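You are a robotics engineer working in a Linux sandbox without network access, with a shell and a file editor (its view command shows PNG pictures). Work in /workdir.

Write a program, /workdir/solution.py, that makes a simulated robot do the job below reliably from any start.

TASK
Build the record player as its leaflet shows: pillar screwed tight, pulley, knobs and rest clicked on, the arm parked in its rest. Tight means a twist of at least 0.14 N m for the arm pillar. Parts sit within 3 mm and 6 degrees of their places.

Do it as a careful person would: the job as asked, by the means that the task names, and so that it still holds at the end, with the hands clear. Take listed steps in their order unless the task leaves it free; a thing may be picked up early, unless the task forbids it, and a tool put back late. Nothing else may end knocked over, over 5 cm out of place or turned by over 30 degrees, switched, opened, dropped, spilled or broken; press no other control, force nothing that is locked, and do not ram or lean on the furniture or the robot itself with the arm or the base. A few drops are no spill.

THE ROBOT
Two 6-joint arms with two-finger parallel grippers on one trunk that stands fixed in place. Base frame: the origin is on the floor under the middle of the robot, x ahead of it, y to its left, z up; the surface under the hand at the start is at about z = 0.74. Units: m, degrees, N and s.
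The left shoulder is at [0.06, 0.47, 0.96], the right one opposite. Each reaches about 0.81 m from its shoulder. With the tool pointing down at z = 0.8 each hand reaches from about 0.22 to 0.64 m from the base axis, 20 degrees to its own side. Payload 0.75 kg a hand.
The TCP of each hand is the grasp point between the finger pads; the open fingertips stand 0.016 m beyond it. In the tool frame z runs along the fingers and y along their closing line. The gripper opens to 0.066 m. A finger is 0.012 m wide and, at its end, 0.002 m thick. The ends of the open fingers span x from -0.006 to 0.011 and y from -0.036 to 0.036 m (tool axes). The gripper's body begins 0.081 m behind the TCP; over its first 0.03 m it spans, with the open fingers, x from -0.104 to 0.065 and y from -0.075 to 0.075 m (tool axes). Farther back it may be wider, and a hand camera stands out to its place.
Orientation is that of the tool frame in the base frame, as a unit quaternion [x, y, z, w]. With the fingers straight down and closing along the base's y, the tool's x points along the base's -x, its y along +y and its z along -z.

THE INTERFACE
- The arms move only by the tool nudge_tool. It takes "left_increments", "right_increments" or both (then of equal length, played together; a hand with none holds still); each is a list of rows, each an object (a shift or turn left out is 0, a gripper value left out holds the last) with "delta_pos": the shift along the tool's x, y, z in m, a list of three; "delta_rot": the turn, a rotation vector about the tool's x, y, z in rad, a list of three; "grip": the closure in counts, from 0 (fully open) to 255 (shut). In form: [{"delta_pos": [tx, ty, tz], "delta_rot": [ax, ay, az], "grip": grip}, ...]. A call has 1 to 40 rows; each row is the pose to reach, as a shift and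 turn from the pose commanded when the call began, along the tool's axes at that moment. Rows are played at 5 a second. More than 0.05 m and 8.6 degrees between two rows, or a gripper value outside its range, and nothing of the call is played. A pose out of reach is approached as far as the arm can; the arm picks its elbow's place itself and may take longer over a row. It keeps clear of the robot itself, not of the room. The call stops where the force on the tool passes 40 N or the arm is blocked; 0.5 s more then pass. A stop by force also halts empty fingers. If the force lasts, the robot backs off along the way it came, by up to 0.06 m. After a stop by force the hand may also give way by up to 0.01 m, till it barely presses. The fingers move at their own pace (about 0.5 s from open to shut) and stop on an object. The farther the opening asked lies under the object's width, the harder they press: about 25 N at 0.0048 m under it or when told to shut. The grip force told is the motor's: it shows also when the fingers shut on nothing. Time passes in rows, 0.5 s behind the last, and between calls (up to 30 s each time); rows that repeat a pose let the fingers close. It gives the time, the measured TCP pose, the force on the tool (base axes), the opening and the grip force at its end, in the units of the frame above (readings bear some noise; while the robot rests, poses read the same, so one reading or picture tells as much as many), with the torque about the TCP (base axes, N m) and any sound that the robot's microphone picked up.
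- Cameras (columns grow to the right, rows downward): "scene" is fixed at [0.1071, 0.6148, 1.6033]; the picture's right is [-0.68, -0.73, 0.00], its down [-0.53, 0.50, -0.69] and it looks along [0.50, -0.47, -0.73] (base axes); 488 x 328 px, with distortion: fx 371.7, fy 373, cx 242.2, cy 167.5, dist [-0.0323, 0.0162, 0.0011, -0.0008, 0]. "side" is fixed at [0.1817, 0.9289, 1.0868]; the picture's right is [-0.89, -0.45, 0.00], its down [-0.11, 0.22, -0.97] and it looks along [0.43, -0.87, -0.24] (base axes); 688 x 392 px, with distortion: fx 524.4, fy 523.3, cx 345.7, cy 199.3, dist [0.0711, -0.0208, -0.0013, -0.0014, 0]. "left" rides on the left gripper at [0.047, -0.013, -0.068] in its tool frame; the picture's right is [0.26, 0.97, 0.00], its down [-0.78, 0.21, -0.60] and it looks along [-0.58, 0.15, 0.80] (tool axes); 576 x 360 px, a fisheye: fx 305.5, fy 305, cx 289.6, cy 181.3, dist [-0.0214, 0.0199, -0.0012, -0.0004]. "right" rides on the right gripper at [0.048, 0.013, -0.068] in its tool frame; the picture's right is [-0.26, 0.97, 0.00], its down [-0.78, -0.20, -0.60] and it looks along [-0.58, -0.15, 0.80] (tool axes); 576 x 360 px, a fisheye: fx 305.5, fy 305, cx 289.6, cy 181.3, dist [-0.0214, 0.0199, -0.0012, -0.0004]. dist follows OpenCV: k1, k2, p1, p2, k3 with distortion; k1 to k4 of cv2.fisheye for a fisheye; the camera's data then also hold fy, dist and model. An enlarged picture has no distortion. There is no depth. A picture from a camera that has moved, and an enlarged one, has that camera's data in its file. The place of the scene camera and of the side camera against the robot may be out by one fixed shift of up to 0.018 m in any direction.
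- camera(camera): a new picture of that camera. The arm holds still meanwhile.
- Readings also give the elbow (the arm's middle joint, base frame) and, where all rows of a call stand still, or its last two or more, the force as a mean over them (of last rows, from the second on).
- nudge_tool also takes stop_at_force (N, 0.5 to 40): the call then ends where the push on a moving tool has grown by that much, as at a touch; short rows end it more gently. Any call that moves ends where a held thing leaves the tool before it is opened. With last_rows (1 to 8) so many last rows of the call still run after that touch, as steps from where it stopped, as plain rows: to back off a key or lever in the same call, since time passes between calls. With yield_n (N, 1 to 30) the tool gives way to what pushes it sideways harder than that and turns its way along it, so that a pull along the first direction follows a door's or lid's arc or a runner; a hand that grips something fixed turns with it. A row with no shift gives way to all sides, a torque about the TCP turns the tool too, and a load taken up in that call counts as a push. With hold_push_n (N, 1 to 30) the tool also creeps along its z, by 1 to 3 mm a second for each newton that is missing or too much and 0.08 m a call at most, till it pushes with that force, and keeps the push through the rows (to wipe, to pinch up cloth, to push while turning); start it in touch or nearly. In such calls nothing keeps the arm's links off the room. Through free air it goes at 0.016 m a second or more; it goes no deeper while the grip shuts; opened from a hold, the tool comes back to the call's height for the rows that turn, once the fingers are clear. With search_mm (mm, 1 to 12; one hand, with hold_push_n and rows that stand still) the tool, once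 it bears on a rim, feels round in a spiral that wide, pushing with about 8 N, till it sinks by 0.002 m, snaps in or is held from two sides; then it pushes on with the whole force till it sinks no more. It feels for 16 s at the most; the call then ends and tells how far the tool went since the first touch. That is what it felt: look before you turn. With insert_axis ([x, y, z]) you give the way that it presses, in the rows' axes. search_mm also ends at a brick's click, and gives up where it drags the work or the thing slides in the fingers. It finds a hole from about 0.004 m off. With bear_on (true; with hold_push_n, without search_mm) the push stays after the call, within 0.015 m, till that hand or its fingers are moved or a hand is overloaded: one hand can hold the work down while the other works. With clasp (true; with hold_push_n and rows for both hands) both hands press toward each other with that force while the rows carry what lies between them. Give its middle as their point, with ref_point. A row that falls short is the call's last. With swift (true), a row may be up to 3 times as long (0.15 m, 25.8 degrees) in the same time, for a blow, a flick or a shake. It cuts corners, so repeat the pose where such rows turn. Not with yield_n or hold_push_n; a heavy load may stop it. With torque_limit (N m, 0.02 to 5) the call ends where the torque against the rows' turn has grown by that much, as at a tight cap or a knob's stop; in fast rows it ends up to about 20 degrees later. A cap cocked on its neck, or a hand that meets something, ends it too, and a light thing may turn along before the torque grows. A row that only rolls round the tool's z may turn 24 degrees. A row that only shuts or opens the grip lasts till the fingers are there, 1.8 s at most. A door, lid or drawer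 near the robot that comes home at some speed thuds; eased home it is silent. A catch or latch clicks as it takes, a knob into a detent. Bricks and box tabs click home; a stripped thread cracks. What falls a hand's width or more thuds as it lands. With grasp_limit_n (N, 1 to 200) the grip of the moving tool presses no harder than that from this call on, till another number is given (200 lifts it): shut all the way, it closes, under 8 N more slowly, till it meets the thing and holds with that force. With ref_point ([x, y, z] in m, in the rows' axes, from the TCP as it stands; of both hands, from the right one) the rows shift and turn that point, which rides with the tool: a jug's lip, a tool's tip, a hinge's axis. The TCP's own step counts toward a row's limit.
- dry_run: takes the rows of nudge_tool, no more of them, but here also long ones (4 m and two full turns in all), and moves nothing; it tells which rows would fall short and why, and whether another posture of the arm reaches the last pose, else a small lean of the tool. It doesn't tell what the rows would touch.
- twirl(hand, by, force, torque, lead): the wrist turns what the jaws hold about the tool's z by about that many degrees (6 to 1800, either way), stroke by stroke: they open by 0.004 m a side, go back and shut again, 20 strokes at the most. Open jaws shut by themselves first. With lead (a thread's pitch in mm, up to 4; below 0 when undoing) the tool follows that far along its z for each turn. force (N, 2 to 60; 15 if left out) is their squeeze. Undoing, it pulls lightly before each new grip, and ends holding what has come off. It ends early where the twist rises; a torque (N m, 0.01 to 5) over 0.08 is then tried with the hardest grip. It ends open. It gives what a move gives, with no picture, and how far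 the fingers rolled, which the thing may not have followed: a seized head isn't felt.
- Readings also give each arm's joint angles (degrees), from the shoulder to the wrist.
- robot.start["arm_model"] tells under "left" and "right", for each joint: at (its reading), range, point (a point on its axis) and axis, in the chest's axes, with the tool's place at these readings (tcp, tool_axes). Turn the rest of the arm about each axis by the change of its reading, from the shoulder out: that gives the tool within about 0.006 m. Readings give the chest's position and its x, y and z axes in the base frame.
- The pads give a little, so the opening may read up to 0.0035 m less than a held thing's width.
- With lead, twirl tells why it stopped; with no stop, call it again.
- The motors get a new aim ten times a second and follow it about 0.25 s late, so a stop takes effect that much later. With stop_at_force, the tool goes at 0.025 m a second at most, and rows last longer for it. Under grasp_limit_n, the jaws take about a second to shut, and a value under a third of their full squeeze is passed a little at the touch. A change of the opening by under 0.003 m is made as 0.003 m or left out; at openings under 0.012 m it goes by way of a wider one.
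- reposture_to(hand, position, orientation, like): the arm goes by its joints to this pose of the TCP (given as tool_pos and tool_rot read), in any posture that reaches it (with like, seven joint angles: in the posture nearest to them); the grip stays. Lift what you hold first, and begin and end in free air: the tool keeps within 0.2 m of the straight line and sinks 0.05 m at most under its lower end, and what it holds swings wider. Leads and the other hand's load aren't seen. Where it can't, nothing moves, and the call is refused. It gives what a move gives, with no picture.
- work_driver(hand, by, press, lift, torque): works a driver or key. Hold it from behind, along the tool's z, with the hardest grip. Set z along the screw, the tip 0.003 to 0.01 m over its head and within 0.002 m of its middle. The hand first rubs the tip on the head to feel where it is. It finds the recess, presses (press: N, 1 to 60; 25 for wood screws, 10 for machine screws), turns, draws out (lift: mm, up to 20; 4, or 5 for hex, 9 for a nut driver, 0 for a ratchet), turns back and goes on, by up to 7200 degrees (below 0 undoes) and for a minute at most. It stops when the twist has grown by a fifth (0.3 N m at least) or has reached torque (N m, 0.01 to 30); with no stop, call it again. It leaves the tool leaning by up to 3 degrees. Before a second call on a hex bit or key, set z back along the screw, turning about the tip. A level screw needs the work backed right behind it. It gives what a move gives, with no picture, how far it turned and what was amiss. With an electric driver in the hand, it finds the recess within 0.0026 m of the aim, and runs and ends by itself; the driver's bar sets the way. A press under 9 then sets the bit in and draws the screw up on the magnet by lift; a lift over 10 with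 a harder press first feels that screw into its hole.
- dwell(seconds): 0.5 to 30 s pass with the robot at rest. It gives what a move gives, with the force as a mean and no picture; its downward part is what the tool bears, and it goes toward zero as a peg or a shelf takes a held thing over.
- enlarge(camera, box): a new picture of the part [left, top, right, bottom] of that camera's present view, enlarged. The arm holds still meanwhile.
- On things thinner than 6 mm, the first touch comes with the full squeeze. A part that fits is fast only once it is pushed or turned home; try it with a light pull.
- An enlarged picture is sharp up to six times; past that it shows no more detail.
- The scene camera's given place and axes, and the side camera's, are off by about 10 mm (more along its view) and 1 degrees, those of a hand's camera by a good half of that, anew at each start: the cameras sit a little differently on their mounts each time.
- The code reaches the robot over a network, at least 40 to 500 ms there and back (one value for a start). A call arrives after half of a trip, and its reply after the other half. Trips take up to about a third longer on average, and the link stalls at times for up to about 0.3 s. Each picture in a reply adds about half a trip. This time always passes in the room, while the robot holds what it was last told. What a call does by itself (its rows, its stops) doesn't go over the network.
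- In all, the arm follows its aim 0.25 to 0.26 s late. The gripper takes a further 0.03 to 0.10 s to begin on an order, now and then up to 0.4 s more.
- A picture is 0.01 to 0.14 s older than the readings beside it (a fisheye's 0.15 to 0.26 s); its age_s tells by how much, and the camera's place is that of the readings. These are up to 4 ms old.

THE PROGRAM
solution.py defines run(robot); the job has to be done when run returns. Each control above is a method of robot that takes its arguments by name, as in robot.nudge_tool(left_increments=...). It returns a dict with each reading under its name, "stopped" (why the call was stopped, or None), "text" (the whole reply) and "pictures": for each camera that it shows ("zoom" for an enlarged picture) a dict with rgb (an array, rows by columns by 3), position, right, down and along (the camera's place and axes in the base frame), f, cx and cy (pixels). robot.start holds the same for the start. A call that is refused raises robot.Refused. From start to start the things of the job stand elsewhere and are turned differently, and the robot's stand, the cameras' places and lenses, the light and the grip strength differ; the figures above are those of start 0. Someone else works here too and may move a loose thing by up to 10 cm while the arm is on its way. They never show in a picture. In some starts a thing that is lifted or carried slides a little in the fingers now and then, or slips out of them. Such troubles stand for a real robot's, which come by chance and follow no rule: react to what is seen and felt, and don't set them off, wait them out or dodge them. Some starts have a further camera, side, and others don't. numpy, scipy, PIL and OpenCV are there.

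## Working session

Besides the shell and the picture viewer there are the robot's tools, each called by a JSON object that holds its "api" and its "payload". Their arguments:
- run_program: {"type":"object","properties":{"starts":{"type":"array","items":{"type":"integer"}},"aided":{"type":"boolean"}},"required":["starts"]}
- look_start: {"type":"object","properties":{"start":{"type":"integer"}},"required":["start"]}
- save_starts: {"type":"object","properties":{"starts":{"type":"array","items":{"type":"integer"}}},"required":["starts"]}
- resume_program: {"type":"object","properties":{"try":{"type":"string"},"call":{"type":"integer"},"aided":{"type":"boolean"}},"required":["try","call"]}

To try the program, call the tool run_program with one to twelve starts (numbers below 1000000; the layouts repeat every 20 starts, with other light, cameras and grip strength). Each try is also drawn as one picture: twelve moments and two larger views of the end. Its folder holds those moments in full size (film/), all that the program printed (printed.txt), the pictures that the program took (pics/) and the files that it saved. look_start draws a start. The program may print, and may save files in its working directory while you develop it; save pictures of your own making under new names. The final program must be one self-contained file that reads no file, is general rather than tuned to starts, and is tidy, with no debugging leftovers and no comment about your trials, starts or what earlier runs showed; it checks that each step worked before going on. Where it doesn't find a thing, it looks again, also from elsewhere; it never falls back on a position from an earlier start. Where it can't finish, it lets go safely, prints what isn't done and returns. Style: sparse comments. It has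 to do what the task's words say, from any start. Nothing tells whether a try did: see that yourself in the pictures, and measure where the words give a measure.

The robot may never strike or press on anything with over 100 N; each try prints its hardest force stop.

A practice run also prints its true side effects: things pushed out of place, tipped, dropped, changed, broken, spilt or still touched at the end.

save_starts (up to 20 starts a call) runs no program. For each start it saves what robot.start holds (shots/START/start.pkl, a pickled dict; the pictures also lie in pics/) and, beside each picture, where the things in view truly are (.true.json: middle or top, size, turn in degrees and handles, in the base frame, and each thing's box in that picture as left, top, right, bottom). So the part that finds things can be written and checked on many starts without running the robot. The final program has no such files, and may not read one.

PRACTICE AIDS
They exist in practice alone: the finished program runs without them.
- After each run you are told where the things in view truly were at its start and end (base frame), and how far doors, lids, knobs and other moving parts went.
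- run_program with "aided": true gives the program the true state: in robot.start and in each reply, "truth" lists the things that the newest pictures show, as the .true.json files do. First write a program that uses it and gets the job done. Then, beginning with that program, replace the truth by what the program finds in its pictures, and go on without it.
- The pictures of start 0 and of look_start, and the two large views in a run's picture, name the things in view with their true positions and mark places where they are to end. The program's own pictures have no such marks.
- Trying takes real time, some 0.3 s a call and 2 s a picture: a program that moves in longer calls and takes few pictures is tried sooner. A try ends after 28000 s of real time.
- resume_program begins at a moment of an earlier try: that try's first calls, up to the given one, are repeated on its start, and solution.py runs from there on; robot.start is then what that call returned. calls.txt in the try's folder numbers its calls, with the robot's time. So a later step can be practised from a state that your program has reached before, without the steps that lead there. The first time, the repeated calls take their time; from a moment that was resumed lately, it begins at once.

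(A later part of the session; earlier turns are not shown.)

View /workdir/pics/m.png

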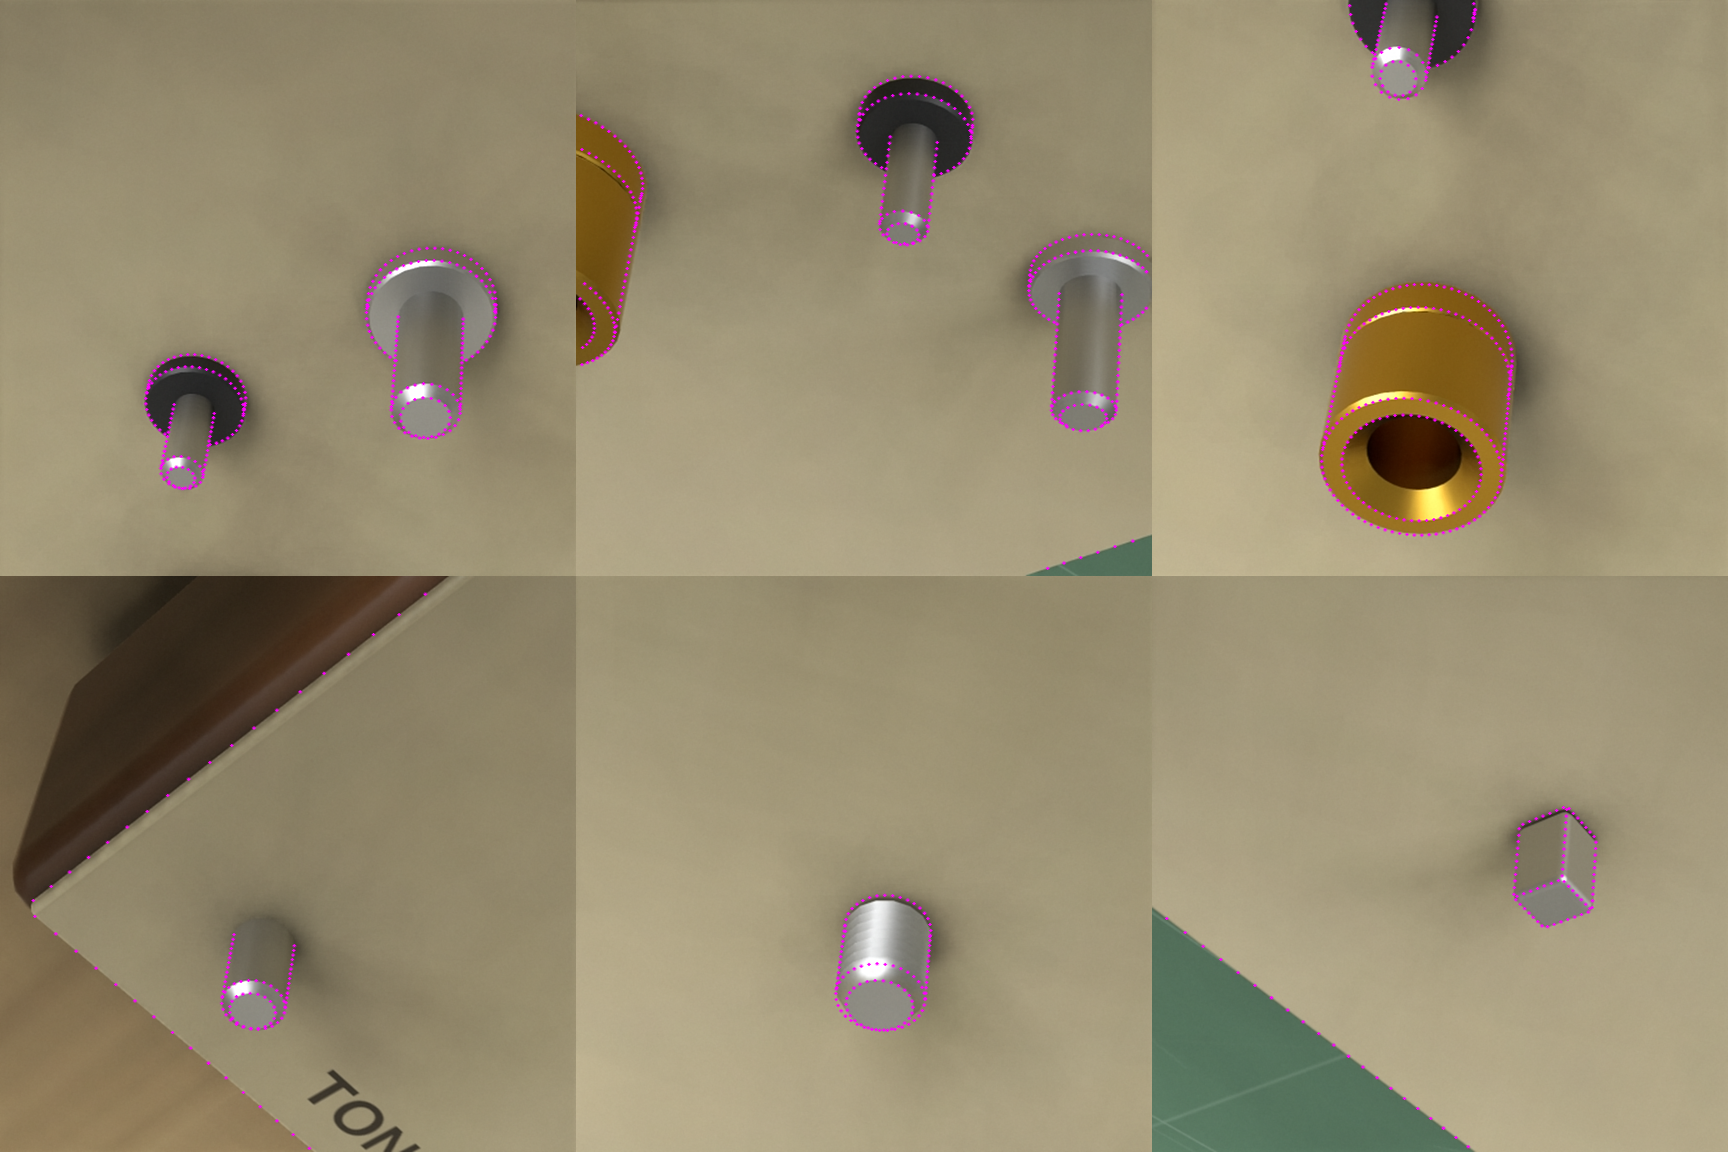

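```bash
cd /workdir; ls; ls dev src runs; cat src/a_geom.py; cat src/b_vision.py
```

```text
dev
mont.py
pics
runs
shots
solution.py
src
start0
tab.py
dev:
__pycache__
base0.py
dv.py
kcal.py
m1.py
m2.py
m3.pkl
m3.py
m4.pkl
m4.py
m5.py
m6.pkl
m6.py
plm.py
plpar.pkl
plpar2.pkl

runs:
002_start0
003_start0
004_start18
004_start2
004_start6
005_start11
005_start16
005_start18
005_start7
006_start0
006_start29
006_start6
006_start8
006_start9

src:
a_geom.py
b_vision.py
import itertools

import cv2
import numpy as np
from scipy.spatial import ConvexHull
from scipy.spatial.transform import Rotation

MM = 0.001
EX, EY, EZ = np.eye(3)
inv = np.linalg.inv
norm = np.linalg.norm


def unit(v):
    v = np.asarray(v, float)
    return v / (norm(v, axis=-1, keepdims=True) + 1e-12)


def rot(vec):
    return cv2.Rodrigues(np.asarray(vec, float))[0]


def rotvec(R):
    return Rotation.from_matrix(R).as_rotvec()


def turn(axis, degrees):
    return rot(np.asarray(axis, float) * np.radians(degrees))


def frame(R=None, p=(0, 0, 0)):
    M = np.eye(4)
    if R is not None:
        M[:3, :3] = R
    M[:3, 3] = p
    return M


def apply(M, points):
    return np.asarray(points) @ M[:3, :3].T + M[:3, 3]


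def shifted(M, d):
    return frame(M[:3, :3], M[:3, 3] + d)


def angle(a, b):
    return np.degrees(np.arccos(np.clip(unit(a) @ unit(b), -1, 1)))


def heading(v):
    return np.degrees(np.arctan2(v[1], v[0]))


def wrap(degrees):
    return (degrees + 180) % 360 - 180


def swing(a, b):
    """The shortest rotation that takes direction a to direction b."""
    return rot(unit(np.cross(a, b)) * np.radians(angle(a, b)))


def apart(A, B):
    """Distance in m and angle in degrees between two poses."""
    c = (np.trace(A[:3, :3].T @ B[:3, :3]) - 1) / 2
    return norm(A[:3, 3] - B[:3, 3]), np.degrees(np.arccos(np.clip(c, -1, 1)))


def step(M, x):
    """Pose M shifted by x[:3] and turned by x[3:], both along its own axes."""
    return M @ frame(rot(x[3:6]), x[:3])
class View:
    """A picture with its lens and the camera's pose."""

    def __init__(self, picture, pose=None):
        self.rgb = np.asarray(picture["rgb"])
        self.focal = np.array([picture["f"], picture.get("fy", picture["f"])], float)
        self.centre = np.array([picture["cx"], picture["cy"]], float)
        self.model = picture.get("model")
        self.dist = np.array(picture.get("dist", [0] * 5), float)
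        u, _, v = np.linalg.svd(np.array([picture[k] for k in ("right", "down", "along")], float).T)
        self.told = frame(u @ v, picture["position"])
        self.pose = self.told if pose is None else pose
        self.blockers = []
        self._tones = {}

    def pixel(self, X):
        xy = X[..., :2]
        k = self.dist
        if self.model == "fisheye":
            r = norm(xy, axis=-1, keepdims=True) + 1e-12
            t = np.arctan2(r, X[..., 2:])
            xy = xy / r * t * np.polyval([k[3], k[2], k[1], k[0], 1], t * t)
        else:
            xy = xy / np.maximum(X[..., 2:], 1e-4)
            if self.model:
                r2 = np.minimum((xy * xy).sum(-1, keepdims=True), 2)
                xy = xy * (1 + r2 * (k[0] + r2 * k[1]))
        return xy * self.focal + self.centre

    def project(self, points):
        return self.pixel((np.asarray(points) - self.pose[:3, 3]) @ self.pose[:3, :3])

    def inside(self, uv, margin=2):
        h, w = self.rgb.shape[:2]
        return (uv[..., 0] > margin) & (uv[..., 0] < w - 1 - margin) & (uv[..., 1] > margin) & (uv[..., 1] < h - 1 - margin)

    def tones(self, blur):
        if blur not in self._tones:
            self._tones[blur] = cv2.GaussianBlur(np.log(self.rgb.astype(np.float32) + 30), (0, 0), blur)
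        return self._tones[blur]


def sample(image, uv):
    flat = uv.reshape(len(uv), -1, 2).astype(np.float32)
    out = cv2.remap(image, flat[..., 0], flat[..., 1], cv2.INTER_LINEAR, borderMode=cv2.BORDER_REPLICATE)
    return out.reshape(uv.shape[:-1] + image.shape[2:])


class Solid:
    """A convex body."""

    def __init__(self, corners, paint=None):
        hull = ConvexHull(corners)
        self.corners = np.asarray(corners)[hull.vertices]
        self.planes = hull.equations[np.unique(np.round(hull.equations, 5), axis=0, return_index=True)[1]]
        self.paint = paint

    def hides(self, eye, points, grow=-0.12 * MM):
        n, d = self.planes[:, :3], self.planes[:, 3] - grow
        start, slope = n @ eye + d, (points - eye) @ n.T
        t = -start / np.where(np.abs(slope) < 1e-12, 1e-12, slope)
        enter = np.where(slope < 0, t, 0).max(1)
        return np.maximum(enter, 0) < np.where(slope >= 0, t, 1).min(1).clip(max=1)

    def gap(self, points):
        return (points @ self.planes[:, :3].T + self.planes[:, 3]).max(-1)


class Shape:
    """A rigid thing as convex solids and the edges that show on it; built in mm."""

    def __init__(self, pitch=1.5):
        self.pitch = pitch
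        self.solids, self.limbs = [], []
        self.points, self.tangents = np.zeros((0, 3)), np.zeros((0, 3))
        self.facing = np.zeros((0, 3))

    def _edge(self, points, tangents, at, facing=(0, 0, 0)):
        at = np.eye(4) if at is None else at
        self.points = np.vstack([self.points, apply(at, points) * MM])
        self.tangents = np.vstack([self.tangents, tangents @ at[:3, :3].T])
        self.facing = np.vstack([self.facing, np.broadcast_to(facing, points.shape) @ at[:3, :3].T])

    def line(self, a, b, at=None, pitch=None):
        a, b = np.array(a, float), np.array(b, float)
        n = max(2, int(norm(b - a) / (pitch or self.pitch) + 0.37))
        t = (np.arange(n)[:, None] + 0.5) / n
        self._edge(a + t * (b - a), np.tile(unit(b - a), (n, 1)), at)

    def outline(self, corners, at=None, pitch=None):
        for a, b in zip(corners, np.roll(corners, 1, 0)):
            self.line(a, b, at, pitch)

    def ring(self, r, z, at=None, facing=0, pitch=None):
        n = max(14, int(2 * np.pi * r / (pitch or self.pitch)))
        a = (np.arange(n) + 0.5) * 2 * np.pi / n
        c, s = np.cos(a), np.sin(a)
        self._edge(np.c_[r * c, r * s, z + 0 * a], np.c_[-s, c, 0 * a], at, (0, 0, facing))

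    def lathe(self, profile, paint, at=None, rings=None, pitch=None):
        """A convex body of revolution through the (radius, height) points."""
        at = np.eye(4) if at is None else at
        a = np.arange(24) * np.pi / 12
        self.solids.append(Solid(apply(at, np.vstack([np.c_[r * np.cos(a), r * np.sin(a), z + 0 * a] for r, z in profile])) * MM, paint))
        for i in range(len(profile)) if rings is None else rings:
            self.ring(*profile[i], at, pitch=pitch)
        for (r0, z0), (r1, z1) in zip(profile, profile[1:]):
            n = int(abs(z1 - z0) / (pitch or self.pitch) + 0.37)
            if n > 1:
                t = (np.arange(n) + 0.5) / n
                self.limbs.append((frame(at[:3, :3], at[:3, 3] * MM), (r0 + t * (r1 - r0)) * MM, (z0 + t * (z1 - z0)) * MM))

    def block(self, x, y, z, paint, at=None, edges=True, pitch=None):
        corners = np.array(list(itertools.product(x, y, z)), float)
        self.solids.append(Solid(apply(np.eye(4) if at is None else at, corners) * MM, paint))
        for i, j in itertools.combinations(range(8), 2):
            if edges and i ^ j in (1, 2, 4):
                self.line(corners[i], corners[j], at, pitch)

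    def add(self, other, pose):
        """Join another shape, placed at a pose in m."""
        R = pose[:3, :3]
        self.points = np.vstack([self.points, apply(pose, other.points)])
        self.tangents = np.vstack([self.tangents, other.tangents @ R.T])
        self.facing = np.vstack([self.facing, other.facing @ R.T])
        self.solids += [Solid(apply(pose, s.corners), s.paint) for s in other.solids]
        self.limbs += [(pose @ at, r, z) for at, r, z in other.limbs]
        return self

    @property
    def corners(self):
        return np.vstack([s.corners for s in self.solids])

    def edges(self, eye):
        """Edge samples and their tangents for an eye at this place, and which of them face it."""
        points, tangents = [self.points], [self.tangents]
        for at, r, z in self.limbs:
            e = (eye - at[:3, 3]) @ at[:3, :3]
            half = np.arccos(np.clip(r / (np.hypot(e[0], e[1]) + 1e-9), 0, 1))
            for a in (np.arctan2(e[1], e[0]) + half, np.arctan2(e[1], e[0]) - half):
                points.append(apply(at, np.c_[r * np.cos(a), r * np.sin(a), z]))
                tangents.append(np.where(half[:, None] > 0, at[:3, 2], 0))
        points = np.vstack(points)
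        front = np.ones(len(points), bool)
        front[:len(self.points)] = ((eye - self.points) * self.facing).sum(1) >= 0
        return points, np.vstack(tangents), front


def visible_edges(view, shape, pose):
    """Indices, places, pixels and picture normals of the edge samples that show in a view."""
    to_camera = inv(view.pose) @ pose
    eye = inv(to_camera)[:3, 3]
    points, tangents, front = shape.edges(eye)
    X = apply(to_camera, points)
    uv = view.pixel(X)
    keep = np.flatnonzero(front & view.inside(uv, 3) & (X[:, 2] > 0.01) & (norm(np.cross(unit(points - eye), tangents), axis=1) > 0.15))
    for solid in shape.solids:
        keep = keep[~solid.hides(eye, points[keep])]
    for solid, place, grow in view.blockers:
        to_solid = inv(place) @ to_camera
        keep = keep[~solid.hides(apply(to_solid, eye), apply(to_solid, points[keep]), grow)]
    along = unit(view.pixel(apply(to_camera, points[keep] + 1e-5 * tangents[keep])) - uv[keep])
    return keep, points[keep], uv[keep], np.c_[-along[:, 1], along[:, 0]]


def find_edges(view, uv, normals, reach):
    """For each sample, the offset along its normal to the likeliest picture edge, and that edge's strength."""
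    stride = max(0.5, reach / 12)
    offsets = np.arange(-reach * 1.6, reach * 1.6 + 1e-6, stride)
    image = view.tones(0.8 if reach < 9 else 1.6 if reach < 20 else 3.0)
    sideways = np.c_[normals[:, 1], -normals[:, 0]][:, None] * max(1.5, reach / 6)
    spots = uv[:, None] + offsets[None, :, None] * normals[:, None]
    slope = np.gradient(sum(sample(image, spots + k * sideways) for k in (-1, 0, 1)) / 3, axis=1)
    strength = norm(slope, axis=2) / stride * (1 if reach < 9 else 1.5 if reach < 20 else 2.4)
    a, b, c = strength[:, :-2], strength[:, 1:-1], strength[:, 2:]
    merit = ((b >= a) & (b > c)) * b ** 2 / (b ** 2 + 0.05 ** 2) * np.exp(-(offsets[1:-1] / reach) ** 2)
    rows, best = np.arange(len(uv)), merit.argmax(1)
    a, b, c = a[rows, best], b[rows, best], c[rows, best]
    fine = np.clip(0.5 * (a - c) / np.minimum(a - 2 * b + c, -1e-9), -0.5, 0.5)
    return offsets[1:-1][best] + fine * stride, (merit.max(1) > 0) * b ** 2 / (b ** 2 + 0.035 ** 2)


def edge_jacobian(view, pose, points, uv, normals):
    to_camera = inv(view.pose) @ pose
    X = apply(to_camera, points)
    shift = np.stack([((view.pixel(X + 1e-6 * axis) - uv) * normals).sum(1) / 1e-6 for axis in to_camera[:3, :3].T], 1)
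    return np.c_[shift, np.cross(points, shift)]
```

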